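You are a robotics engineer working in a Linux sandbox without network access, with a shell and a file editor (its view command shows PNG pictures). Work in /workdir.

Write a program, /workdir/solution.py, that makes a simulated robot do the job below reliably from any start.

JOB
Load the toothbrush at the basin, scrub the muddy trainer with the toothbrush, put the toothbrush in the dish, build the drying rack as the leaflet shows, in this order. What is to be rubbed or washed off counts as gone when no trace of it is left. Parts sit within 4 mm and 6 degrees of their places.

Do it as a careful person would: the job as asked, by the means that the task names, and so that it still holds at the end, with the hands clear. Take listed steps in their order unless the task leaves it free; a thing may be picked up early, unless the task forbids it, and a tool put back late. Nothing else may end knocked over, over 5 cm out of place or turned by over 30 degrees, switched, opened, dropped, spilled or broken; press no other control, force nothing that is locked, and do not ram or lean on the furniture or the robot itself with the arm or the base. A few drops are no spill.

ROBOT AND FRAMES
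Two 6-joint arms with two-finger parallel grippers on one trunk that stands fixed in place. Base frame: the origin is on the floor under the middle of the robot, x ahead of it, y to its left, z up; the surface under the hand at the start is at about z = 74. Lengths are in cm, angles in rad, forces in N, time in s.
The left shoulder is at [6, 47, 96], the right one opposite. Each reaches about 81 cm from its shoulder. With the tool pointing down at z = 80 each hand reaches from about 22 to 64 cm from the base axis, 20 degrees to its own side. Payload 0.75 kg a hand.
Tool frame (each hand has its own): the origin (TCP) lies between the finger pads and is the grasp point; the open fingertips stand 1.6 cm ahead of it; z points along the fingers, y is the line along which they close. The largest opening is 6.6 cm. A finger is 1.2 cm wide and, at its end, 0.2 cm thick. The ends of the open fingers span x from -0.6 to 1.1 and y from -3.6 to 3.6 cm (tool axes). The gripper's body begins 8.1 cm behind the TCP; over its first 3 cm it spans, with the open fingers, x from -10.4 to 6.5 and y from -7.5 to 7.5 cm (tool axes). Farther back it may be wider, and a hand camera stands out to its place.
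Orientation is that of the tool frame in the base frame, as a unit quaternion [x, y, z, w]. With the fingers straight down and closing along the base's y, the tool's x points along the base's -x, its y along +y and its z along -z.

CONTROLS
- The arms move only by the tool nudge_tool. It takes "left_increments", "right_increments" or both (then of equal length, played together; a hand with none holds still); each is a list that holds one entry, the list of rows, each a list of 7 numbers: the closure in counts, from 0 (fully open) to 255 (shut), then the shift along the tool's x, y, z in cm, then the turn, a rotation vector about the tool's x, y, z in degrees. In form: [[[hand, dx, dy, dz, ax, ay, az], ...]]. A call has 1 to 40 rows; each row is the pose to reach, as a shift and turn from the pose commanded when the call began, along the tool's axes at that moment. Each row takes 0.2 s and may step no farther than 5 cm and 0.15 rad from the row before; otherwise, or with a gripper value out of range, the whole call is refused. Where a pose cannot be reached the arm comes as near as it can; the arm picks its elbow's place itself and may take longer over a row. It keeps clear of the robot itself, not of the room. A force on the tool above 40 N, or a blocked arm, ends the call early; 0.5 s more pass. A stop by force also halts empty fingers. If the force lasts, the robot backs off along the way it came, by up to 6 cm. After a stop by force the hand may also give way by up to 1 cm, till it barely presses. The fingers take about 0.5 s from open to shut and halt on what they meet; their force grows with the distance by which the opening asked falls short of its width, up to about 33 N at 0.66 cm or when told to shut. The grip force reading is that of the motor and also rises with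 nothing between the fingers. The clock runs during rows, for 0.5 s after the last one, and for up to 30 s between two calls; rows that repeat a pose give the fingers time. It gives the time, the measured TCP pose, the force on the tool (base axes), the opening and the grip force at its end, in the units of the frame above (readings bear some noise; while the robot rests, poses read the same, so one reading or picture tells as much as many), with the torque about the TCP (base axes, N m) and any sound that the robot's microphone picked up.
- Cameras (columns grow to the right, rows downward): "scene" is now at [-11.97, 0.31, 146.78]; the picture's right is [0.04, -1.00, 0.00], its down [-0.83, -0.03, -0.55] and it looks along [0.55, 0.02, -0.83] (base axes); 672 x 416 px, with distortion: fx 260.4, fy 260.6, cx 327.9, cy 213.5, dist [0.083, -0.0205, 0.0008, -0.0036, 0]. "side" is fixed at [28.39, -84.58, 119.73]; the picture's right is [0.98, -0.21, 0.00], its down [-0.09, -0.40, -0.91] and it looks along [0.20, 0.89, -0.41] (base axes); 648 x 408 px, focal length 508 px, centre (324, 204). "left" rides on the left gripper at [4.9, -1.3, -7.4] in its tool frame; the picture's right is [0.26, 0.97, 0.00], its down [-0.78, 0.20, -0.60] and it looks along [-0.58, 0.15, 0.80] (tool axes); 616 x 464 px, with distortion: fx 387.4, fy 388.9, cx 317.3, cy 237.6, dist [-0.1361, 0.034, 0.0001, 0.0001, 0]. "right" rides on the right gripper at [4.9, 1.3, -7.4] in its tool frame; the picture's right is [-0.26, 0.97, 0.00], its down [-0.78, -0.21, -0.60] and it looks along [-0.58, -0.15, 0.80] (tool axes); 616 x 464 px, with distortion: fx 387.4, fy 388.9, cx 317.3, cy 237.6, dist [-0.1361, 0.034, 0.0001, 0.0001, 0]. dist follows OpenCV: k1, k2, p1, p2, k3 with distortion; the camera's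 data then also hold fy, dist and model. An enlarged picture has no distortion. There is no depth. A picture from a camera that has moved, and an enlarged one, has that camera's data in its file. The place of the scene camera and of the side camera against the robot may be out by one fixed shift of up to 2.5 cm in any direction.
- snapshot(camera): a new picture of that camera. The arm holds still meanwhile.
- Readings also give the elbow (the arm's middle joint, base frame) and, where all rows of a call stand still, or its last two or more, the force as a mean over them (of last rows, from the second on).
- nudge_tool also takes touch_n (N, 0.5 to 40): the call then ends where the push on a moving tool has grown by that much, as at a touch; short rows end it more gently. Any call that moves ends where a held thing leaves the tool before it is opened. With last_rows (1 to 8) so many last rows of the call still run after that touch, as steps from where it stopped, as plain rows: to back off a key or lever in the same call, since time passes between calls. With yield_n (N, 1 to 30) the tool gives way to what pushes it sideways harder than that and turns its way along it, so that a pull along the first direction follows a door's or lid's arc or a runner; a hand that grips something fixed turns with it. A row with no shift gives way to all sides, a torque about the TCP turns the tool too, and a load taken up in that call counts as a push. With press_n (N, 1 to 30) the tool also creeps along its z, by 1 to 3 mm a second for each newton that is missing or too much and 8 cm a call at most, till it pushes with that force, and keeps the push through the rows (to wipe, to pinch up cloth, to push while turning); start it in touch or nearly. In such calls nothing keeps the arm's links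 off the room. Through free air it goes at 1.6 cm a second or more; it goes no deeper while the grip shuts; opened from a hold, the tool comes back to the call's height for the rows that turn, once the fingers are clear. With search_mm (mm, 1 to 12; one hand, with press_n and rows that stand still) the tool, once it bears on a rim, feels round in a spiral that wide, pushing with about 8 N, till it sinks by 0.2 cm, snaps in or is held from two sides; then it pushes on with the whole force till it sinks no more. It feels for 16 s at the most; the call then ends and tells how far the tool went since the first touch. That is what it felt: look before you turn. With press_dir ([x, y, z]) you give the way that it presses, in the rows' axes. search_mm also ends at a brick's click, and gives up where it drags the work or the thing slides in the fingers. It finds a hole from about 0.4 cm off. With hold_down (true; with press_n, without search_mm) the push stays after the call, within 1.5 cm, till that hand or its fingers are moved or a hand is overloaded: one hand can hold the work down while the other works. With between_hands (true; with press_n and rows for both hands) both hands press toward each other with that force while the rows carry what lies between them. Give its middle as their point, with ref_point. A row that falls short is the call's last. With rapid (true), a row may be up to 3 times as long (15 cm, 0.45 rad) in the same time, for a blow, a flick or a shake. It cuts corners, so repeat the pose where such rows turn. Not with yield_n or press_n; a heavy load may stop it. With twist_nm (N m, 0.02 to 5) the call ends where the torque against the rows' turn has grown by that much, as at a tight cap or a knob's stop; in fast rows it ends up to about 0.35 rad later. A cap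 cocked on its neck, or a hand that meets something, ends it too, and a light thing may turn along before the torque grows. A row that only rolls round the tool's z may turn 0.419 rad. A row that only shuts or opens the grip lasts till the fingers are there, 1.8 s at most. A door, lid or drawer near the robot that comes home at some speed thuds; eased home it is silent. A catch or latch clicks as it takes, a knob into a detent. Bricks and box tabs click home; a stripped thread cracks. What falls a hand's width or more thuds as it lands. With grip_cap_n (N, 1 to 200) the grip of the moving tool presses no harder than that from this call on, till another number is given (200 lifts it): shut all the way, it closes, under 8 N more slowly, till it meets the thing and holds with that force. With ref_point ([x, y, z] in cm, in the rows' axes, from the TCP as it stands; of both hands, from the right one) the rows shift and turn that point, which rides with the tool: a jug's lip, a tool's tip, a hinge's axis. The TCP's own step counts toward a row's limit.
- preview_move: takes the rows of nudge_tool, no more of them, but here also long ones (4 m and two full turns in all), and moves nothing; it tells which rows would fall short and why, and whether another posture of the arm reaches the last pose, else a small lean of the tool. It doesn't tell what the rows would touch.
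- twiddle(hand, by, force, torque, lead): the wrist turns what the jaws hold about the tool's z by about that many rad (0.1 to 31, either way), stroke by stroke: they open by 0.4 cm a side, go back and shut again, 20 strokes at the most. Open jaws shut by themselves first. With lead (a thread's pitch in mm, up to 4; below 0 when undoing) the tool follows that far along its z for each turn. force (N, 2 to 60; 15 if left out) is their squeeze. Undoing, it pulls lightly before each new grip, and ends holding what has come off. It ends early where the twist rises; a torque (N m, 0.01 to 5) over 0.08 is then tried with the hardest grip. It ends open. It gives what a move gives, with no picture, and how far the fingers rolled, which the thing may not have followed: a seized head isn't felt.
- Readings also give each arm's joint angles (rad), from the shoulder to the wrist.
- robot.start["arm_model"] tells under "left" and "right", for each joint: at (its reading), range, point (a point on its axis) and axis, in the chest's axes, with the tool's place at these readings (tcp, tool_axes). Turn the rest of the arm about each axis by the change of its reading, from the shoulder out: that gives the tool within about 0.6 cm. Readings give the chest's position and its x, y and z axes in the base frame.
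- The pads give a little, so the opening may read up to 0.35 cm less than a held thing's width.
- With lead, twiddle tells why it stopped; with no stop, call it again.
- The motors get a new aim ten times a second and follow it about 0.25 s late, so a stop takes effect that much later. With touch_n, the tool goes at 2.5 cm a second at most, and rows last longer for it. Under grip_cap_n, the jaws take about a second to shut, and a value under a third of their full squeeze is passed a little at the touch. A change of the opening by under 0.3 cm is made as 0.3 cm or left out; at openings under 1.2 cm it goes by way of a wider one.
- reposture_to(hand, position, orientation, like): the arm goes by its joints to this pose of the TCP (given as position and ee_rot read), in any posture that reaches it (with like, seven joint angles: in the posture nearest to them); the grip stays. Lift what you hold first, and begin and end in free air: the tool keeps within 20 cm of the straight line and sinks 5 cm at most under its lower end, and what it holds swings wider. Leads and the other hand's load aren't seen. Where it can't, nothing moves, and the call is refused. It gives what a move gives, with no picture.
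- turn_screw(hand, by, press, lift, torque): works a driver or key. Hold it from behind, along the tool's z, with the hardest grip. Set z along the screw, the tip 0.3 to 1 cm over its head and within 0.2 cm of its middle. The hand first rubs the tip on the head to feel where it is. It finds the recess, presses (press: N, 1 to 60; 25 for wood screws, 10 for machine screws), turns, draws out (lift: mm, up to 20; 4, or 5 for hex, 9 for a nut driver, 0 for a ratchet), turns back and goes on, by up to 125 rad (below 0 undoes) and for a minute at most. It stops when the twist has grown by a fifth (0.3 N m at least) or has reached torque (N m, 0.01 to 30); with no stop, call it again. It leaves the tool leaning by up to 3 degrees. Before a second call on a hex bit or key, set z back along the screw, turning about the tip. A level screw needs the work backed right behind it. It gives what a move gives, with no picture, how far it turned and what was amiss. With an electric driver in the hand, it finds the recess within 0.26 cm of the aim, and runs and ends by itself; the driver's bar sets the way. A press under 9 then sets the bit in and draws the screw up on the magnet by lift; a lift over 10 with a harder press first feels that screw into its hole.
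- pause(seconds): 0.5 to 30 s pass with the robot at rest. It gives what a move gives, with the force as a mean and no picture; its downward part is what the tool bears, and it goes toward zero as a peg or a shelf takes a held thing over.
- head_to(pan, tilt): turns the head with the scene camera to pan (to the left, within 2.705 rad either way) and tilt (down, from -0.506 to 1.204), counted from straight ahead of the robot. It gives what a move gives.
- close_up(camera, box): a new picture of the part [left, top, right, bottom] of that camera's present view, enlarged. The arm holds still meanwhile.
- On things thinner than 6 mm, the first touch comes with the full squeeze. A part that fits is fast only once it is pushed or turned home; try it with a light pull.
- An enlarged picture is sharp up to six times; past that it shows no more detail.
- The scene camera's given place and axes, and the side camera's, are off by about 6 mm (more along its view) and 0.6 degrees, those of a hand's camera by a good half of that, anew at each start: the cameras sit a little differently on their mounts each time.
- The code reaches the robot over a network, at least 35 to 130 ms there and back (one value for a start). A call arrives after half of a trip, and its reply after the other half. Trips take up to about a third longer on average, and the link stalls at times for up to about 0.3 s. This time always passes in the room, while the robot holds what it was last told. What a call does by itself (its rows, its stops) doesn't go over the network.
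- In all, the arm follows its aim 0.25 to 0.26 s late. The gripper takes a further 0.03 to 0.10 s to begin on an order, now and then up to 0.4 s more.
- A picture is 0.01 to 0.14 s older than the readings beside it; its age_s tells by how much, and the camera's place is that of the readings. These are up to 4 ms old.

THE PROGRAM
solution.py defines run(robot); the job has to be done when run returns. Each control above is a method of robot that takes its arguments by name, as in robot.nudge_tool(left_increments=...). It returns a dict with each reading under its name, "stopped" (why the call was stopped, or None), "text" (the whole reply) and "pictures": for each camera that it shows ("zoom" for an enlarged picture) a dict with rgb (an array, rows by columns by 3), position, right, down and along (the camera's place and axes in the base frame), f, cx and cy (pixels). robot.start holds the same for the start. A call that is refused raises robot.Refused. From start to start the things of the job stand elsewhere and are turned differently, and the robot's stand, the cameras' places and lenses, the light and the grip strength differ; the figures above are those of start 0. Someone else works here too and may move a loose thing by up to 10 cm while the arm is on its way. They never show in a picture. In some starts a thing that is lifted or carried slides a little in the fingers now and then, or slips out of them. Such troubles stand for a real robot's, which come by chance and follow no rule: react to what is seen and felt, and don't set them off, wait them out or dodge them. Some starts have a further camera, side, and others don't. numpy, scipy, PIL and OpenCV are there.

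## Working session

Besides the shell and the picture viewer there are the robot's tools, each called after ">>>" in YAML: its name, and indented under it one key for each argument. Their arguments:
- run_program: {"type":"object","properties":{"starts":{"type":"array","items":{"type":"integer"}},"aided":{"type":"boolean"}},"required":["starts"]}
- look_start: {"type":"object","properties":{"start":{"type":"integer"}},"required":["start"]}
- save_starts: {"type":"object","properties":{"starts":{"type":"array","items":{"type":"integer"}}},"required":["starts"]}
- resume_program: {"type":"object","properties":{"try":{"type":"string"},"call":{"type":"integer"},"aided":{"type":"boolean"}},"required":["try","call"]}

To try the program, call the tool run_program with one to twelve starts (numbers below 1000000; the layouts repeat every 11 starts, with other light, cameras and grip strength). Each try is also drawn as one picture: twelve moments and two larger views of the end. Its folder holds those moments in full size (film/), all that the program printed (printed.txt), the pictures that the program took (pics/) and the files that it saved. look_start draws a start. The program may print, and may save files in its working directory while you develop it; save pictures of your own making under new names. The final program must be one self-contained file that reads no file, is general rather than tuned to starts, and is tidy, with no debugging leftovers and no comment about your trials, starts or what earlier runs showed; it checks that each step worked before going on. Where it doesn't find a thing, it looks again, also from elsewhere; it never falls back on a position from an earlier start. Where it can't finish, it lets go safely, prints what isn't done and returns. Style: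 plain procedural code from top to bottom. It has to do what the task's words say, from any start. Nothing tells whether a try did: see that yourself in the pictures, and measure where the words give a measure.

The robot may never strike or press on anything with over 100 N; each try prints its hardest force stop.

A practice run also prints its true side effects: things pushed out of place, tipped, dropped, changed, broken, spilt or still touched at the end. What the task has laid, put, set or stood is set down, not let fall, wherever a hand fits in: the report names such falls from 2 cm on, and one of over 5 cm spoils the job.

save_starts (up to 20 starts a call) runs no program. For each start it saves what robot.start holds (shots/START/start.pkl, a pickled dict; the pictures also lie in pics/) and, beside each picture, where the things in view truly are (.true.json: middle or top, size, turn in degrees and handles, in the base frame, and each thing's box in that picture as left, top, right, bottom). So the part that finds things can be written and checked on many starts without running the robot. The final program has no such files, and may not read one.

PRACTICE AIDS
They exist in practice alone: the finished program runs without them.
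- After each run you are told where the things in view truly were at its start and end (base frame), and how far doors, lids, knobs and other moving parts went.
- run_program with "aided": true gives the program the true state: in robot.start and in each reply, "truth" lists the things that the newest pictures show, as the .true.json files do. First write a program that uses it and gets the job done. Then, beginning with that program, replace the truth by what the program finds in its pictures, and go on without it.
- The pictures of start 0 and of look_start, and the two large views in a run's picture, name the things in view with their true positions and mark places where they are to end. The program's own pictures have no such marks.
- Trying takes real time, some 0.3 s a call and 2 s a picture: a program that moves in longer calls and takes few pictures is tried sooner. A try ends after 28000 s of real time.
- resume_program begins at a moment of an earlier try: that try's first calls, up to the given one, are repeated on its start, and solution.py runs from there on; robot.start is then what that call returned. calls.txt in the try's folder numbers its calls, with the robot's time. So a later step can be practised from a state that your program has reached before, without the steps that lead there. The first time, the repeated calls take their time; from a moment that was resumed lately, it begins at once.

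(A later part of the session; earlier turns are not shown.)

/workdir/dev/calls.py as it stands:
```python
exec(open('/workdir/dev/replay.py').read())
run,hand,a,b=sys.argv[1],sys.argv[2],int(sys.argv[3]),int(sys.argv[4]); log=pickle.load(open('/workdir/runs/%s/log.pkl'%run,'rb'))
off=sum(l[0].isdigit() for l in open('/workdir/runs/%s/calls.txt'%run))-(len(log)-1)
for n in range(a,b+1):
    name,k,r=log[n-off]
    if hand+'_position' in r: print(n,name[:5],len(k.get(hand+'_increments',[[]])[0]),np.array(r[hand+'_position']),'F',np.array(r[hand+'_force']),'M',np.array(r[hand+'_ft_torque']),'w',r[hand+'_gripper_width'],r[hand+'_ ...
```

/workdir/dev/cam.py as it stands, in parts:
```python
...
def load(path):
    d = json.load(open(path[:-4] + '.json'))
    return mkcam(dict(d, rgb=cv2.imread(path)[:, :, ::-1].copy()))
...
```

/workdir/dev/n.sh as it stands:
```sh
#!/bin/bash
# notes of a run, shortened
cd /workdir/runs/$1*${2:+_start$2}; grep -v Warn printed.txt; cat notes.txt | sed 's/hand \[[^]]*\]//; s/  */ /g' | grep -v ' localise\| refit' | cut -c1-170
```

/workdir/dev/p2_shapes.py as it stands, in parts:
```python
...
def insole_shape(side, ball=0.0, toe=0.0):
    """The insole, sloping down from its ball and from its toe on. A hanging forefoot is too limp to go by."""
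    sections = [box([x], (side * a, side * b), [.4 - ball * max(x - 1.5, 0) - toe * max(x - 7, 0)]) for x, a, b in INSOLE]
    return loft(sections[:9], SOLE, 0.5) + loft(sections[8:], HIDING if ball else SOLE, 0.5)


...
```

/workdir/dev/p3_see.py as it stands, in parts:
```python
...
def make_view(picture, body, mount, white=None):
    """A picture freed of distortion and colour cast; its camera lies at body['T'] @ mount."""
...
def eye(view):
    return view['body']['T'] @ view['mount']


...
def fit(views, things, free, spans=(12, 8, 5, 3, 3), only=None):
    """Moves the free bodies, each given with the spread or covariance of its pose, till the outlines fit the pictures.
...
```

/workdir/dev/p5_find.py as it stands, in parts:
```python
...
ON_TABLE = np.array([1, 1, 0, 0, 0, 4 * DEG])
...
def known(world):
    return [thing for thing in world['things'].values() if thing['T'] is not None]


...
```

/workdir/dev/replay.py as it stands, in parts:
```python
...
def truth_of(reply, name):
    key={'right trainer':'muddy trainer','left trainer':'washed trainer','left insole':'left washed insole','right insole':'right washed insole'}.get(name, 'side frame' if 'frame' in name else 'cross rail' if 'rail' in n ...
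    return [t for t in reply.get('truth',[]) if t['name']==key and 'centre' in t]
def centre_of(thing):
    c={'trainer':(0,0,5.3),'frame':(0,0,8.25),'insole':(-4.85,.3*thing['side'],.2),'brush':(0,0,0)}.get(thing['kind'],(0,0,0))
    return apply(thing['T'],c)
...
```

```bash
cd /workdir/dev; ./n.sh 026 7 | grep -n "" | sed -n 1,75p | cut -c1-150
```

```text
1:Trying again: the fingers don't get round the toothbrush
2: 24 survey [1. 0.91 0.88 0.97 0.98 0.97 1. 1. 0.99 0.99 1. 1. ]
3: 43 mount [-0.3 0.19 -0.05 -0. 0. -0.01] [0.93]
4: 45 errors [-1.44 0.45 -0.31 4.63 0.28 2.14 -0.03 0.42 -0.21 -0.36 -0.49]
5: 63 mount [-0. -0.4 -0.1 0. 0.01 0.01] [0.93]
6: 65 errors [-0.42 -0.37 -0.12 1.59 -0.83 2.19 -0.34 -0.16 -0.36 0.26 0.2 ]
7: 65 saved w0 after call 42
8: 77 look toothbrush thing [-0.05 -0.02 0. 0. -0. 0.02] 0.99 1059 #46 err [ 0.05 -0. 0.03] yaw 4.7/5.0 tilt 0.0/180
9: 79 at grasp [-0. -0.08 -0.01 -0.08 0.04 -0.24]
10: 81 width 1.10 [ 0.02 -0.07 0.01 -0.15 0.07 0. ]
11: 85 look toothbrush thing [-0.01 0.05 0.02 0.01 -0.23 -0.43] 0.99 815 #52 err [ 0.02 -0.05 0.04] yaw 4.2/4.0 tilt 0.7/180
12: 93 look basin thing [ 0.03 -0. -0. 0. 0. 0.04] 0.92 687 #55 err [ 0.03 -0.02 -3. ] yaw -7.6/-94.0 tilt 0.0/0
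13: 94 look toothbrush thing [-0.01 -0.02 -0.04 0.05 -0. 0.11] 0.97 858 #57 err [-0.08 0.06 0.05] yaw 45.0/45.0 tilt 48.5/132
14: 105 look toothbrush thing [-0.03 0.04 0.04 0.56 -0.26 0.38] 0.96 774 #62 err [-0.11 0.01 0.12] yaw 45.7/45.0 tilt 47.7/132
15: 105 under water 0.93
16: 119 look toothbrush thing [ 0.07 0.03 -0.04 -0.1 0.86 0.24] 0.99 820 #67 err [-0. 0.03 -0.05] yaw 5.1/5.0 tilt 1.1/179
17: 131 down [-0.06 -0.07 0.02 -0.18 0.21 0.06]
18: 135 saved w1 after call 79
19: 140 measure toothbrush [ 0.08 0.06 0. 0. -0. 0.03] 0.97 568 #83 err [0.02 0.06 0.03] yaw 4.7/5.0 tilt 0.0/180
20: 141 mud 828 0.45508933 [8.05 0.32] #84
21: 146 look toothbrush thing [ 0.02 0. 0. 0. -0. -0.04] 0.99 997 #87 err [0.04 0.07 0.03] yaw 4.7/5.0 tilt 0.0/180
22: 151 at grasp [-0.05 0.02 -0.02 -0.17 0.13 0.17]
23: 152 width 1.15 [-0.02 0.05 -0.03 -0.05 0.04 0.09]
24: 156 look toothbrush thing [-0.02 -0.05 0.02 0.01 -0.12 0.08] 0.99 858 #97 err [ 0.11 0.07 -0.07] yaw 4.7/5.0 tilt 0.1/180
25: 163 look right trainer thing [-0. 0.01 0. -0. -0. 0.04] 0.92 1887 #100 err [ 0.04 -0.07 0. ] yaw -2.4/-2.0 tilt 0.0/0
26: 165 look toothbrush thing [-0.02 -0.01 -0.01 0.31 0. -0.07] 0.98 996 #102 err [ 0. 0.08 -0.02] yaw 87.4/87.0 tilt 18.0/162
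27: 166 mud 829 0.4514255 [8.05 0.32] #103
28: 166 bare 0.68 [ 0.15 0.33 -0.23]
29: 189 look right trainer thing [-0.02 -0. 0. 0. -0. 0.11] 0.86 2175 #109 err [ 0.03 -0.07 0. ] yaw -2.3/-2.0 tilt 0.0/0
30: 191 look toothbrush thing [-0.11 0.07 -0.36 4.27 -0.17 -1.22] 0.97 989 #111 err [-0.05 0.12 0.04] yaw 86.4/86.0 tilt 18.1/161
31: 192 mud 745 0.39367935 [8.04 0.29] #112
32: 192 bare 0.46 [ 4.1 -0.26 -1.19]
33: 215 look right trainer thing [-0.03 -0.02 0. 0. -0. 0.13] 0.87 2132 #118 err [ 0.09 -0.09 0. ] yaw -2.1/-2.0 tilt 0.0/0
34: 217 look toothbrush thing [-0.05 0.04 -0.07 1.76 -0.06 -0.72] 0.97 1006 #120 err [0.01 0.09 0.01] yaw 85.5/85.0 tilt 18.7/160
35: 218 mud 233 0.2659695 [8.84 0.12] #121
36: 218 bare 0.28 [ 5.82 -0.23 -2.12]
37: 240 look right trainer thing [-0.05 0. 0. 0. -0. 0.21] 0.88 2006 #127 err [ 0.05 -0.09 0. ] yaw -1.9/-2.0 tilt 0.0/0
38: 242 look toothbrush thing [-0.07 0.07 -0.25 3.4 -0.13 -1.04] 0.97 987 #129 err [0.02 0.02 0.05] yaw 84.8/85.0 tilt 19.8/159
39: 243 mud 0 0.06458154 #130
40: 243 bare 0.07 [ 9.06 -0.54 -2.79]
41: 252 look toothbrush thing [-0.01 -0.02 -0.06 0.04 -0.31 -0.1 ] 0.99 848 #133 err [-0.04 -0.08 0.07] yaw 4.5/5.0 tilt 0.0/179
42: 275 down [ 2.04 -0.14 0.58 -0.26 -0.43 0.1 ]
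43: 284 measure toothbrush [-0.32 0.32 -0. -0. -0. 0.05] 0.62 571 #149 err [1.62 0.09 0.03] yaw 4.7/5.0 tilt 0.0/180
44: 285 measure right trainer [ 0.01 0. 0. 0. -0. -0.03] 0.97 1040 #150 err [ 0.06 -0.08 0. ] yaw -2.0/-2.0 tilt 0.0/0
45: 290 look toothbrush thing [-1.48 -0.1 0. 0. -0. 0.08] 0.97 1016 #153 err [ 0.14 -0.01 0.03] yaw 4.8/5.0 tilt 0.0/180
46: 300 at grasp [ 0.23 0.06 0.37 -0.04 -0.67 -0.21]
47: 300 MISHAP the fingers don't get round the toothbrush
48: 310 look toothbrush thing [-0.07 -0. 0. 0. -0. 0.04] 0.98 1028 #169 err [ 0.07 -0.01 0.03] yaw 4.9/5.0 tilt 0.0/180
49: 312 at grasp [-0.03 -0.03 -0.06 -0.05 -0.15 -0.01]
50: 314 width 1.15 [-0.07 -0.05 -0.05 -0.06 -0.21 -0.02]
51: 317 look toothbrush thing [-0.03 -0.02 0.08 0.05 -0.28 0.29] 0.98 869 #176 err [ 0.01 -0.02 0.03] yaw 4.9/5.0 tilt 0.9/179
52: 324 look right trainer thing [ 0. 0. 0. 0. -0. 0.03] 0.90 1930 #179 err [ 0.07 -0.08 0. ] yaw -1.9/-2.0 tilt 0.0/0
53: 325 look toothbrush thing [-0.03 0.03 -0.04 -0.11 0.02 0.11] 0.98 1007 #181 err [-0.02 0. 0.03] yaw 88.0/88.0 tilt 17.9/162
54: 326 mud 0 0.062340558 #182
55: 326 bare 0.71 [ 0.04 0.28 -0.02]
56: 348 look right trainer thing [-0.02 0. 0. 0. -0. 0.04] 0.85 2110 #188 err [ 0.04 -0.08 0. ] yaw -1.9/-2.0 tilt 0.0/0
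57: 350 look toothbrush thing [-0.12 0.05 -0.36 3.85 -0.13 -1.17] 0.97 996 #190 err [-0.04 0.04 -0.03] yaw 86.9/87.0 tilt 18.0/161
58: 351 mud 0 0.06591752 #191
59: 351 bare 0.55 [ 3.56 -0.12 -1.14]
60: 373 look right trainer thing [-0.02 -0.01 0. 0. -0. 0.02] 0.89 1969 #197 err [ 0.02 -0.09 0. ] yaw -1.9/-2.0 tilt 0.0/0
61: 374 look toothbrush thing [-0.07 0.03 -0.07 1.33 -0.01 -0.7 ] 0.98 982 #199 err [-0.02 -0.02 -0.04] yaw 86.5/86.0 tilt 18.1/160
62: 375 mud 0 0.063111454 #200
63: 384 look toothbrush thing [-0.05 -0.05 -0.1 0.04 -0.42 -0.17] 0.97 1001 #203 err [ 0.06 -0.05 0.03] yaw 3.3/3.0 tilt 2.5/177
64: 389 down [-0.09 0.03 -0.06 0.16 0.01 0.19]
65: 392 saved w2 after call 208
66: 396 measure dish [-0. -0. 0. 0. -0. 0.01] 0.90 766 #212 err [ 0.04 -0.02 -0.8 ] yaw -2.5/-93.0 tilt 0.0/0
67: 397 measure toothbrush [ 0.11 0.01 0. 0. -0. 0.13] 0.95 663 #213 err [ 0.16 -0.01 -0.05] yaw 3.6/3.0 tilt 2.3/177
68: 397 == toothbrush off by 0.12 False [ 0.11 0.01 -0. -0. -0. 6.12]
69: 397 saved w3 after call 213
70: 398 == right trainer off by 27.73 False [-0.36 27.71 -0.86 -0. -0. -0.48]
71: 398 move right trainer -0.00
72: 398 left [-5.19 -2.29 7.62] [-0.01 -0.33 -0.95] [34.71 -5.55 74.86] [0. 0. 0. 0. 0. 0.]
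73: 403 look right trainer thing [-0. -0. 0. -0. -0. -0.08] 0.96 1571 #217 err [ 0.02 -0.1 0. ] yaw -1.9/-2.0 tilt 0.0/0
74: 407 at grasp [0.05 0.02 0.09 0.15 0.02 0.02]
75: 408 width 0.35 [-0.03 0.02 0.08 0.02 -0.04 -0.21]
```

```bash
cd /workdir/dev; ./n.sh 026 11 | grep -n "rail\|MISHAP" | cut -c1-170; echo; ./n.sh 026 9 | sed -n '/== left insole/,$p' | cut -c1-170
```

```text
1:Trying again: the rail2 has slipped out of the fingers
158: 696 == rail2 off by 25.12 False [ -2.62 -19.75 -15.3 -0. -0. -93.07]
159: 696 move rail2 -0.52
161: 702 look rail2 thing [ 0.01 -0. -0. -0. -0. 0.02] 1.00 1537 #406 err [-0.01 -0.03 -0. ] yaw -91.9/-2.0 tilt 0.0/0
164: 709 look rail2 thing [-0.09 0.07 0.01 0.05 0.45 -5.71] 1.00 1051 #412 err [-0.11 -0. 0. ] yaw -97.6/-7.0 tilt 0.3/0
165: 710 MISHAP the rail2 has slipped out of the fingers
167: 717 measure rail2 [-0.04 0.74 -0. 0. 0. -2.64] 0.24 909 #418 err [-0.11 0.13 6.62] yaw -100.2/-10.0 tilt 0.4/0
168: 717 search rail2 0.53 [ 0.07 0.82 -6.62 0.39 0.46 177.54]
169: 718 measure rail2 [-0.02 -0.23 -0. 0. 0. -0.49] 1.00 877 #419 err [-0.02 -0.02 -0. ] yaw 79.5/-10.0 tilt 0.0/0
170: 718 == rail2 off by 24.72 False [ -2.62 -19.24 -15.3 0. -0. 78.38]
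171: 718 move rail2 -0.52
173: 725 look rail2 thing [ 0. -0.01 0. -0. -0. 0.05] 1.00 1135 #422 err [-0.02 -0.03 0. ] yaw 79.6/-10.0 tilt 0.0/0
176: 735 look rail2 thing [-0. -0.07 -0.01 -0.12 -0.89 -3.66] 1.00 964 #428 err [-0. -0.03 -0.01] yaw 77.2/-12.0 tilt 1.6/1
177: 744 look rail2 thing [ 0.01 -0.02 -0.08 0.44 0.01 -2.89] 1.00 1491 #431 err [-0.11 -0.08 0.12] yaw -1.8/-91.0 tilt 0.4/1
178: 750 look rail2 thing [ 0.01 0.01 0.12 -0.07 -0. 0.01] 1.00 1454 #436 err [-0.05 -0.05 0.16] yaw 1.1/-88.0 tilt 0.1/0
180: 761 look rail2 thing [ 0. -0.01 -0.02 0.1 0. -0.13] 1.00 1437 #447 err [-0.1 -0.07 0.09] yaw 0.7/-89.0 tilt 0.1/0
188: 777 measure rail2 [-0.06 -0.02 0. 0. -0. -0.03] 0.98 1396 #459 err [ 0.05 -0.03 -0. ] yaw 1.1/-89.0 tilt 0.0/5
189: 777 == rail2 off by 0.07 False [-0.05 -0.04 0. 0. -0. 0.03]
191: 778 == rail1 off by 31.92 False [ 10.03 -26.16 -15.3 -0. -0. -91.58]
192: 778 move rail1 -0.08
194: 783 look rail1 thing [-0. 0.01 0. 0. 0. 0.01] 0.99 1224 #463 err [-0.07 0.03 -0. ] yaw -90.5/0.0 tilt 0.0/0
197: 790 look rail1 thing [-0.1 0.04 0.11 0.03 0.49 -0.24] 1.00 966 #470 err [-0.18 0.06 0.12] yaw -90.8/0.0 tilt 0.6/0
198: 798 look rail1 thing [-0.04 0.08 0.04 0.5 -0.02 -0.2 ] 0.98 1617 #473 err [-0.03 -0.04 0.11] yaw 0.6/91.0 tilt 0.7/1
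199: 802 look rail1 thing [ 0.01 -0.01 0.03 -0.12 -0.02 0.02] 0.98 1625 #477 err [0.01 0.03 0.1 ] yaw 1.3/92.0 tilt 0.1/0
201: 813 look rail1 thing [-0.01 -0.01 -0.04 -0.05 -0.01 -0.03] 0.99 1595 #488 err [-0.02 0. 0.12] yaw 1.0/92.0 tilt 0.3/1
209: 828 measure rail1 [-0.04 0.04 0. 0. -0. 0.13] 0.98 1400 #500 err [0.05 0.02 0. ] yaw 1.2/92.0 tilt 0.0/9
210: 828 == rail1 off by 0.06 False [-0.05 0.03 -0. 0. -0. 0.13]
224: 870 measure rail1 [ 0. 0. 0. 0. -0. -0.01] 0.97 1177 #526 err [0.06 0.03 0. ] yaw 1.2/92.0 tilt 0.0/9
225: 871 measure rail2 [ 0.04 -0. 0. 0. -0. 0.02] 0.95 1068 #527 err [ 0.08 -0.04 -0. ] yaw 1.1/-89.0 tilt 0.0/2
240: 910 measure rail1 [-0.01 0. 0. 0. -0. 0. ] 0.97 1175 #557 err [0.04 0.02 0. ] yaw 1.2/92.0 tilt 0.0/10
241: 910 measure rail2 [-0.06 -0. 0. 0. -0. 0.06] 0.96 1076 #558 err [ 0.01 -0.05 -0. ] yaw 1.2/-88.0 tilt 0.0/9
257: 968 measure rail1 [ 0.01 0. 0. 0. -0. 0.01] 0.96 953 #593 err [0.06 0.03 0. ] yaw 1.2/92.0 tilt 0.0/9
258: 968 measure rail2 [ 0.01 0.01 0. 0. -0. 0.01] 0.94 740 #594 err [ 0.03 -0.03 -0. ] yaw 1.2/-88.0 tilt 0.0/9

 845 == left insole off by 43.38 False [ -1.93 -40.58 -15.2 -0. -0. -0.09]
 845 move left insole -0.38
 845 right [-2.75 0.15 0.64] [ 0.5 0. -0.87] [37.19 4.14 90.8 ] [0. 0. 0. 0. 0. 0.]
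 850 look left insole thing [ 0. -0. 0. -0. 0. -0.03] 1.00 1349 #507 err [0.08 0.09 0. ] yaw -2.1/-2.0 tilt 0.0/0
 853 at grasp [-0.03 -0.08 0.01 -0.04 0.22 -0.1 ]
 854 width 5.92 [-0.11 -0.05 0.01 -0.05 0.28 0.36]
 860 look left insole thing [ 0.06 0.09 0.14 -0.23 -1. -0.21] 0.99 705 #513 err [0.12 0.1 0.07] yaw -2.6/-3.0 tilt 1.1/0
 871 look left insole thing [ 0.06 -0.11 -0.01 0.03 0.39 -0.54] 1.00 717 #517 err [-0.25 -0.01 0.12] yaw -2.6/-3.0 tilt 0.8/2
 887 down [ 0.05 0.07 0.57 0.07 0.19 -0.04]
 897 measure tray [ 0. -0. -0. 0. 0. -0.01] 0.94 2601 #533
 898 measure left trainer [-0. -0.01 -0. -0. -0. -0.05] 0.94 794 #534 err [ 0.03 -0.04 -0.04] yaw -1.1/-1.0 tilt 0.0/0
 899 measure frame2 [ 0. 0.01 0. -0. -0. 0.12] 0.86 982 #535 err [-0.04 0.03 0.05] yaw -2.1/88.0 tilt 0.0/0
 900 measure rail1 [-0. 0. 0. 0. -0. -0.01] 0.98 1125 #536 err [ 0. -0.13 0. ] yaw -2.0/88.0 tilt 0.0/9
 900 measure rail2 [ 0.13 -0. 0. 0. -0. 0.1 ] 0.98 1014 #537 err [-0.03 -0.04 -0. ] yaw 178.0/-92.0 tilt 0.0/5
 901 measure left insole [-0.03 -0.01 0. 0. 0. 0.16] 1.00 903 #538 err [-0.13 0.04 0. ] yaw -1.8/-2.0 tilt 0.0/0
 901 == left insole off by 0.04 False [-0.04 -0.01 -0. -0. 0. 0.16]
 901 saved w10 after call 538
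 902 == right insole off by 43.55 False [ -1.99 -40.76 -15.2 -0. -0. -0.16]
 902 move right insole -0.00
 902 right [-2.5 -0.15 0.5 ] [ 0. 0. -1.] [36.81 -7.06 90.8 ] [0. 0. 0. 0. 0. 0.]
 906 look right insole thing [ 0.01 0. -0. -0. 0. 0. ] 1.00 1684 #542 err [ 0.12 -0.08 0. ] yaw -2.2/-2.0 tilt 0.0/0
 908 at grasp [ 0.07 0.03 0.07 -0.05 0.09 -0.12]
 910 width 5.75 [ 0.16 0.02 0.18 -0.08 -0.11 -0.08]
 914 look right insole thing [-0.04 -0.02 -0.08 -0.5 0.68 -0.24] 1.00 892 #548 err [ 0.04 -0.06 -0.03] yaw -2.1/-2.0 tilt 0.8/0
 923 look right insole thing [-0.01 -0.04 -0.03 0.72 0.07 0.16] 1.00 962 #551 err [-0.22 -0.11 0.09] yaw -1.9/-2.0 tilt 1.0/1
 934 down [-0.08 -0.05 -0.02 -0.27 -0.05 -0.13]
 942 measure tray [-0. 0. -0. 0. -0. 0.01] 0.95 2568 #564
 943 measure left trainer [-0. -0. -0. -0. -0. -0.03] 0.94 786 #565 err [ 0.03 -0.04 -0.04] yaw -1.1/-1.0 tilt 0.0/0
 944 measure right trainer [-0.01 0.01 0. 0. -0. 0.08] 0.90 809 #566 err [ 0.05 -0.04 -0.04] yaw -2.1/-2.0 tilt 0.0/0
 944 measure rail1 [-0. -0. 0. 0. -0. 0.] 0.96 919 #567 err [ 0. -0.14 0. ] yaw -2.0/88.0 tilt 0.0/10
 945 measure rail2 [-0.05 0. 0. 0. -0. 0.01] 0.96 685 #568 err [-0.07 -0.04 -0. ] yaw 178.0/-92.0 tilt 0.0/9
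 946 measure right insole [ 0.05 0.08 0. -0. 0. 0.29] 1.00 897 #569 err [-0.15 -0.17 -0. ] yaw -1.7/-2.0 tilt 0.0/0
 946 == right insole off by 0.10 False [ 0.05 0.08 0. -0. 0. 0.27]
 946 saved w11 after call 569
```

```bash
cd /workdir/dev; python3 calls.py 026_start9 right 510 532 | cut -c1-200; cat replay.py
```

```text
510 nudge 2 [ 31.16 -33.45  76.14] F [-3.8 -4.   2.6] M [ 0.03 -0.01  0.04] w 5.92 7.3  
511 nudge 14 [ 31.38 -33.46  79.41] F [ 3.2  4.2 -6.2] M [-0.15 -0.22 -0.04] w 5.92 7.2  
514 nudge 40 [34.01  6.69 96.88] F [ -7.  -21.4  -4.7] M [0.24 0.02 0.15] w 5.92 7.3  
515 nudge 2 [33.94  6.65 95.19] F [ 7.7 23.6  1.7] M [-0.23  0.15 -0.07] w 5.92 7.1  
518 nudge 5 [34.    6.86 93.46] F [1.2 5.2 3.4] M [-0.22  0.15 -0.15] w 5.92 6.7  
519 nudge 3 [33.96  6.88 92.87] F [2.  4.7 4.2] M [-0.2   0.16 -0.11] w 5.92 7.4  
520 nudge 1 [33.94  6.76 92.54] F [2.1 3.9 2.9] M [-0.17  0.16 -0.06] w 5.92 7.8  
521 nudge 1 [33.99  6.82 92.88] F [ -5.9 -17.9  -1.8] M [-0.09 -0.06 -0.03] w 5.92 6.6  
522 nudge 1 [33.97  6.92 92.86] F [ -3.3 -12.   -0.4] M [ 0.02 -0.13  0.06] w 5.92 7.2  
523 nudge 1 [33.79  6.83 92.54] F [1.2 5.2 4.1] M [-0.22 -0.06 -0.06] w 5.92 7.4  
524 nudge 1 [33.87  6.88 92.86] F [ -6.1 -20.9  -2.6] M [0.21 0.06 0.13] w 5.92 7.5  
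525 nudge 1 [33.93  6.91 92.71] F [ 6.7 20.4 -0.2] M [-0.16  0.13 -0.17] w 5.92 7.2  
526 nudge 1 [33.95  6.91 92.76] F [ 5.7 18.3  0. ] M [-0.09  0.14 -0.03] w 5.92 7.3  
527 nudge 5 [33.86  6.79 91.61] F [3.2 9.8 4.1] M [-0.13  0.14 -0.13] w 5.92 6.7  
528 nudge 2 [33.88  6.69 91.67] F [ -6.  -19.3  -1.7] M [ 0.2  -0.04  0.09] w 6.6 0.1  
529 nudge 10 [33.83  6.38 97.08] F [ -4.6 -16.5  -4.7] M [ 0.2  -0.14  0.1 ] w 6.6 0.0  
530 nudge 25 [ 26.19 -61.31 108.56] F [ 7.7 -4.6  4.4] M [-0.11 -0.03 -0.02] w 6.6 0.1  
531 repos 0 [ 26.22 -61.39 108.33] F [-2.6  2.4 -1.7] M [ 0.03 -0.01 -0.06] w 6.6 0.1  
exec(open('/workdir/dev/dv2.py').read())
class Replay:
    class Refused(Exception): pass
    def __init__(s, run):
        s.log0 = pickle.load(open('/workdir/runs/%s/log.pkl' % run, 'rb')); s.start = s.log0[0][2]; s.k = 0; s.log=[0]
    def __getattr__(s, n):
        def g(**k):
            s.k += 1; s.log.append(0)
            name, kw, r = s.log0[s.k]
            assert name == n, (s.k, name, n)
            return r
        return g
def note(*a): print(' '.join(('%.2f' % x if isinstance(x, float) else str(x)) for x in a))
def truth_of(reply, name):
    key={'right trainer':'muddy trainer','left trainer':'washed trainer','left insole':'left washed insole','right insole':'right washed insole'}.get(name, 'side frame' if 'frame' in name else 'cross rail' if 'rail' in name else name)
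    return [t for t in reply.get('truth',[]) if t['name']==key and 'centre' in t]
def centre_of(thing):
    c={'trainer':(0,0,5.3),'frame':(0,0,8.25),'insole':(-4.85,.3*thing['side'],.2),'brush':(0,0,0)}.get(thing['kind'],(0,0,0))
    return apply(thing['T'],c)
FORMS={}
def relook(run,n,log=None):
    world,hand,name,a,k,at=pickle.load(open('/workdir/runs/%s/look_%03d.pkl'%(run,n),'rb'))
    R=Replay.__new__(Replay); R.log0=log or pickle.load(open('/workdir/runs/%s/log.pkl'%run,'rb')); R.k=at; R.log=[0]*(at+1); R.offline_look=1
    world['robot']=R; fresh=new_things()
    for m,t in world['things'].items():
        if m not in FORMS: FORMS[m]=fresh[m]; prepare(FORMS[m])
        for key in ('hanging','resting','grasps'): t[key]=FORMS[m][key]
        t.update(t['hanging' if any(a['held'] is t for a in world['arms'].values()) else 'resting'])
    return world,world['arms'][hand],world['things'][name],a,k
def against_truth(world,thing):
    R=world['robot']; c=centre_of(thing)
    ts=truth_of(R.log0[R.k][2],thing['name'])+truth_of(R.log0[R.k-1][2],thing['name']); tr=truth_of(R.log0[R.k][2],'rack tray')+truth_of(R.start if 'start' in R.__dict__ else R.log0[0][2],'rack tray')
    if not ts: return 'no truth'
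    g=np.r_[world['things']['tray']['T'][:2,3]-tr[0]['centre'][:2],0] if tr else 0
    t=min(ts,key=lambda t:length(c-t['centre']))
    return 'err %s yaw %.1f/%s tilt %.1f/%s'%(c-g-t['centre'],heading(thing['T'])/DEG,t.get('yaw'),np.arccos(thing['T'][2,2])/DEG,t.get('tilt'))
```

View /workdir/runs/026_start9/look_517.jpg

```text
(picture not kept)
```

```bash
cd /workdir/dev; cat dv2.py; cat > r12.py <<'EOF'
exec(open('/workdir/dev/replay.py').read())
import glob
def note(*a): pass
for d in sorted(glob.glob('/workdir/runs/026*')):
    log=pickle.load(open(d+'/log.pkl','rb'))
    w=pickle.load(open(d+'/w11.pkl','rb')); n=w['calls']
    tr=[t for r in log for t in r[2].get('truth',[]) if t['name']=='rack tray'][-1]
    g=np.r_[w['things']['tray']['T'][:2,3]-tr['centre'][:2],0]
    th=w['things']['right insole']
    pic=[r for nm,k,r in log[:n+1] if nm=='close_up'][-1]
    view=make_view(pic['pictures']['zoom'],w['scene'],np.eye(4))
    t=truth_of(pic,'right insole')[0]
    out=[]
    for ball,toe in ((0,0),(0,.055),(0,.11),(0,.16),(0,.22)):
        one=dict(th,shape=insole_shape(-1,ball,toe))
        things=[one]+[o for o in known(w) if o is not th]
        r=fit([view],things,[(one,ON_TABLE/2)],(8,5,3,3))
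        e=centre_of(one)-g-t['centre']
        r2=fit([view],things,[],(1,))
        out.append('%.2f: %+.2f %+.2f s%.2f'%(toe,e[0],e[1],r['share'][0]))
    print(d[18:],' | '.join(out))
EOF
python3 r12.py
```

```text
import pickle,json,glob,sys,time
for f in sorted(glob.glob('/workdir/dev/p[0-9a-z]_*.py'))+['/workdir/dev/d_aid.py']:
    exec(compile(open(f).read(),f,'exec'))
np.set_printoptions(precision=2, suppress=True, linewidth=200)
def tone(view,gain=1.): return np.clip(215*gain*np.maximum(view['image'],0)**.75,0,255).astype(np.uint8)
def overlay(view, things, span=4, gain=1.0, scale=1):
    im = cv2.resize(tone(view,gain), None, fx=scale, fy=scale)
    p = outline(view, things, 4.0)
    if p is not None:
        off, f = find_borders(view, p, span)
        for q, o, ff in zip(p['pixel'], off, f):
            cv2.circle(im, tuple(np.int32(np.rint(((q + .5) * scale - .5) * 8))), 6, (0, 255, 0) if ff and abs(o) < 1.8 else (255, 0, 0), -1, cv2.LINE_AA, 3)
    return im
def wire(view,things,gain=1.,scale=1):
    im = cv2.resize(tone(view,gain), None, fx=scale, fy=scale)
    for n,t,p,_ in paint(view,things)[1]: cv2.polylines(im,[np.int32(((p+.5)*scale-.5)*8)],True,(255,255,0),1,cv2.LINE_AA,3)
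    return im
def show(ims, n=2, name='/workdir/m.png'):
    if not isinstance(ims, list): ims = [ims]; n = 1
    h = max(i.shape[0] for i in ims); w = max(i.shape[1] for i in ims); W = np.zeros((h * ((len(ims) + n - 1) // n), w * n, 3), np.uint8)
    for k, i in enumerate(ims): W[k // n * h:k // n * h + i.shape[0], k % n * w:k % n * w + i.shape[1]] = i
    cv2.imwrite(name, W[:, :, ::-1])
def read_pose(r, h): return pose(r[h + '_position'], Rotation.from_quat(r[h + '_ee_rot']).as_matrix())
start10 0.00: -0.21 -0.07 s0.86 | 0.06: -0.21 -0.07 s0.99 | 0.11: -0.21 -0.07 s0.80 | 0.16: -0.21 -0.07 s0.79 | 0.22: -0.21 -0.07 s0.79
start11 0.00: -0.06 -0.14 s0.87 | 0.06: -0.05 -0.14 s1.00 | 0.11: -0.05 -0.14 s0.82 | 0.16: -0.06 -0.14 s0.80 | 0.22: -0.06 -0.14 s0.79
start4 0.00: -0.15 -0.07 s0.87 | 0.06: -0.15 -0.07 s0.99 | 0.11: -0.15 -0.07 s0.80 | 0.16: -0.15 -0.07 s0.80 | 0.22: -0.15 -0.07 s0.79
start5 0.00: -0.05 +0.04 s0.86 | 0.06: -0.05 +0.04 s0.99 | 0.11: -0.05 +0.04 s0.81 | 0.16: -0.05 +0.04 s0.78 | 0.22: -0.05 +0.04 s0.79
start6 0.00: -0.06 -0.12 s0.84 | 0.06: -0.06 -0.12 s1.00 | 0.11: -0.06 -0.12 s0.80 | 0.16: -0.06 -0.12 s0.79 | 0.22: -0.06 -0.12 s0.78
start7 0.00: -0.06 -0.13 s0.87 | 0.06: -0.06 -0.13 s0.99 | 0.11: -0.06 -0.13 s0.80 | 0.16: -0.06 -0.13 s0.79 | 0.22: -0.06 -0.13 s0.79
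start8 0.00: -0.13 -0.17 s0.83 | 0.06: -0.13 -0.17 s0.99 | 0.11: -0.12 -0.17 s0.80 | 0.16: -0.13 -0.17 s0.77 | 0.22: -0.13 -0.17 s0.76
start9 0.00: -0.15 -0.17 s0.85 | 0.06: -0.15 -0.17 s1.00 | 0.11: -0.14 -0.17 s0.80 | 0.16: -0.15 -0.17 s0.79 | 0.22: -0.15 -0.17 s0.78
```

```bash
cd /workdir/dev; python3 - <<'EOF'
import pickle
log=pickle.load(open('/workdir/runs/026_start9/log.pkl','rb'))
t=[r for n,k,r in log if n=='snapshot' and k['camera']=='scene'][-1]['truth']
for x in t: print({k:v for k,v in x.items() if k!='box'})
EOF
python3 score.py 026; ls /workdir /workdir/runs/026_start9 | head -60 | tr '\n' ' '
```

```text
{'name': 'toothbrush', 'centre': [30.5, 51.1, 74.9], 'size': [18.3, 1.3, 1.5], 'yaw': -21.0, 'tilt': 177, 'foot_top_z': [73.7, 76.1]}
{'name': 'basin', 'centre': [62.8, 29.5, 77.0], 'size': [15.0, 15.0, 6.1], 'yaw': 56.0, 'tilt': 0, 'foot_top_z': [74.0, 80.1]}
{'name': 'muddy trainer', 'centre': [36.9, -6.1, 80.2], 'size': [25.8, 9.5, 10.6], 'yaw': -2.0, 'tilt': 0, 'foot_top_z': [74.9, 85.5]}
{'name': 'dish', 'top': [30.5, 51.0, 74.4], 'size': [7.4, 21.8], 'yaw': -111.0}
{'name': 'rack tray', 'centre': [37.0, -0.4, 75.4], 'size': [30.0, 30.0, 2.8], 'yaw': -92.0, 'tilt': 0, 'foot_top_z': [74.0, 76.8]}
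{'name': 'side frame', 'centre': [37.6, 12.8, 82.6], 'size': [1.2, 14.6, 16.5], 'yaw': 88.0, 'tilt': 0, 'foot_top_z': [74.4, 90.9]}
{'name': 'cross rail', 'centre': [43.1, -0.4, 90.2], 'size': [30.4, 1.8, 1.8], 'yaw': -92.0, 'tilt': 9, 'foot_top_z': [89.2, 91.2]}
{'name': 'side frame', 'centre': [36.6, -13.5, 82.6], 'size': [1.2, 14.6, 16.5], 'yaw': -92.0, 'tilt': 0, 'foot_top_z': [74.4, 90.9]}
{'name': 'cross rail', 'centre': [31.0, 0.0, 90.2], 'size': [30.4, 1.8, 1.8], 'yaw': 88.0, 'tilt': 10, 'foot_top_z': [89.2, 91.2]}
{'name': 'washed trainer', 'centre': [37.4, 5.3, 80.2], 'size': [25.8, 9.5, 10.6], 'yaw': -1.0, 'tilt': 0, 'foot_top_z': [74.9, 85.5]}
{'name': 'left washed insole', 'centre': [32.5, 5.6, 91.0], 'size': [12.5, 6.6, 0.4], 'yaw': -2.0, 'tilt': 0, 'foot_top_z': [90.8, 91.2]}
{'name': 'right washed insole', 'centre': [32.2, -5.9, 91.0], 'size': [12.5, 6.6, 0.4], 'yaw': -2.0, 'tilt': 0, 'foot_top_z': [90.8, 91.2]}
{'name': 'dish', 'centre': [30.5, 51.0, 74.8], 'size': [8.0, 22.5, 1.6], 'yaw': -111.0, 'tilt': 0, 'foot_top_z': [74.0, 75.6]}
{'name': 'insole rest', 'centre': [36.6, -41.2, 74.8], 'size': [20.0, 17.9, 1.6], 'yaw': -92.0, 'tilt': 0, 'foot_top_z': [74.0, 75.6]}
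026_start10 worst 0.26 n=9 mt(+0.1 +0.2 +1) wt(-0.1 +0.1 +1) sf(+0.1 +0.0 +0) sf(+0.1 +0.1 +0) cr(+0.1 +0.2 +0) cr(+0.1 +0.1 +0) li(+0.2 +0.0 +0) ri(+0.3 -0.0 +0) brush 0.1 z74.9
026_start11 worst 0.19 n=9 mt(-0.1 +0.1 +0) wt(+0.0 +0.0 +0) sf(-0.1 +0.0 -1) sf(-0.0 -0.0 -1) cr(-0.1 -0.1 +0) cr(-0.1 +0.1 +0) li(+0.2 +0.1 -1) ri(-0.1 +0.1 -1) brush 0.0 z74.9
026_start4 worst 0.19 n=9 mt(+0.1 -0.0 +1) wt(+0.1 -0.0 +0) sf(+0.0 +0.0 +0) sf(+0.0 -0.0 +0) cr(-0.0 -0.1 +0) cr(+0.0 -0.0 +0) li(+0.1 +0.1 +0) ri(+0.2 +0.0 +0) brush 0.1 z74.9
026_start5 worst 0.16 n=9 mt(+0.0 +0.1 -1) wt(-0.0 +0.0 +0) sf(-0.0 -0.1 +0) sf(-0.0 -0.1 +0) cr(+0.0 -0.1 +0) cr(-0.1 +0.1 +0) li(+0.2 -0.0 +0) ri(+0.1 -0.1 -1) brush 0.1 z74.9
026_start6 worst 0.19 n=9 mt(-0.0 +0.1 +0) wt(-0.2 +0.0 +0) sf(+0.0 +0.0 +0) sf(+0.0 -0.0 +0) cr(+0.1 -0.2 +0) cr(+0.0 +0.2 +0) li(+0.1 +0.0 -1) ri(+0.1 +0.0 +0) brush 0.1 z74.9
026_start7 worst 0.20 n=9 mt(-0.2 -0.1 +0) wt(-0.0 +0.1 +0) sf(+0.0 +0.0 +0) sf(+0.0 -0.0 +0) cr(-0.1 -0.1 -1) cr(-0.0 -0.0 +0) li(-0.1 -0.0 -1) ri(+0.1 +0.1 +0) brush 0.0 z74.9
026_start8 worst 0.32 n=9 mt(-0.0 +0.1 +0) wt(+0.2 +0.1 +0) sf(-0.0 +0.0 +0) sf(-0.0 +0.1 +0) cr(-0.0 +0.2 +0) cr(-0.0 +0.1 +0) li(+0.0 +0.0 +0) ri(+0.3 +0.2 +0) brush 0.1 z74.9
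026_start9 worst 0.26 n=9 mt(+0.1 -0.1 +0) wt(+0.2 +0.1 +1) sf(+0.1 +0.0 +0) sf(+0.1 +0.1 +0) cr(+0.1 +0.2 +0) cr(-0.0 +0.2 +0) li(+0.1 +0.0 +0) ri(+0.2 +0.1 +0) brush 0.1 z74.9
/workdir: NOTES.md __pycache__ all_scene.png dev m.png m2.png mont.py pics runs shots solution.py start0  /workdir/runs/026_start9: calls.txt film film.png log.pkl look_046.jpg look_046.pkl look_052.jpg look_052.pkl look_055.jpg look_055.pkl look_057.jpg look_057.pkl look_062.jpg look_062.pkl look_067.jpg look_067.pkl look_082.jpg look_086.jpg look_086.pkl look_092.jpg look_092.pkl look_095.jpg look_095.pkl look_097.jpg look_097.pkl look_104.jpg look_104.pkl look_106.jpg look_106.pkl look_113.jpg look_113.pkl look_115.jpg look_115.pkl look_122.jpg look_122.pkl look_124.jpg look_124.pkl look_131.jpg look_131.pkl look_133.jpg look_133.pkl look_140.jpg look_140.pkl look_142.jpg look_142.pkl 
```

```bash
cd /workdir; cat dev/leafchk.py | head -50
```

```text
from dv import *
im=cv2.imread('leaf_rect.png')[:,:,::-1].copy()
print(im.shape)
def px(P): P=np.array(P); return np.int32(np.rint(np.c_[660-40*P[:,1],660-40*P[:,0]]*8))
for m in (1,-1):
    t=THETA['insole'].reshape(-1,3)
    P=np.r_[np.c_[t[:,0],m*(t[:,1]+5.6)],np.c_[t[::-1,0],m*(t[::-1,2]+5.6)]]
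    cv2.polylines(im,[px(P)],True,(255,255,0),1,cv2.LINE_AA,3)
    t=THETA['shoe'].reshape(-1,15)
    P=np.r_[np.c_[t[:,0],m*(t[:,1]+5.6)],np.c_[t[::-1,0],m*(t[::-1,7]+5.6)]]
    cv2.polylines(im,[px(P)],True,(255,0,0),1,cv2.LINE_AA,3)
show(im)
print(THETA['insole'].reshape(-1,3).T); print(THETA['shoe'].reshape(-1,15)); print(THETA['brush'].reshape(-1,4).T)
```

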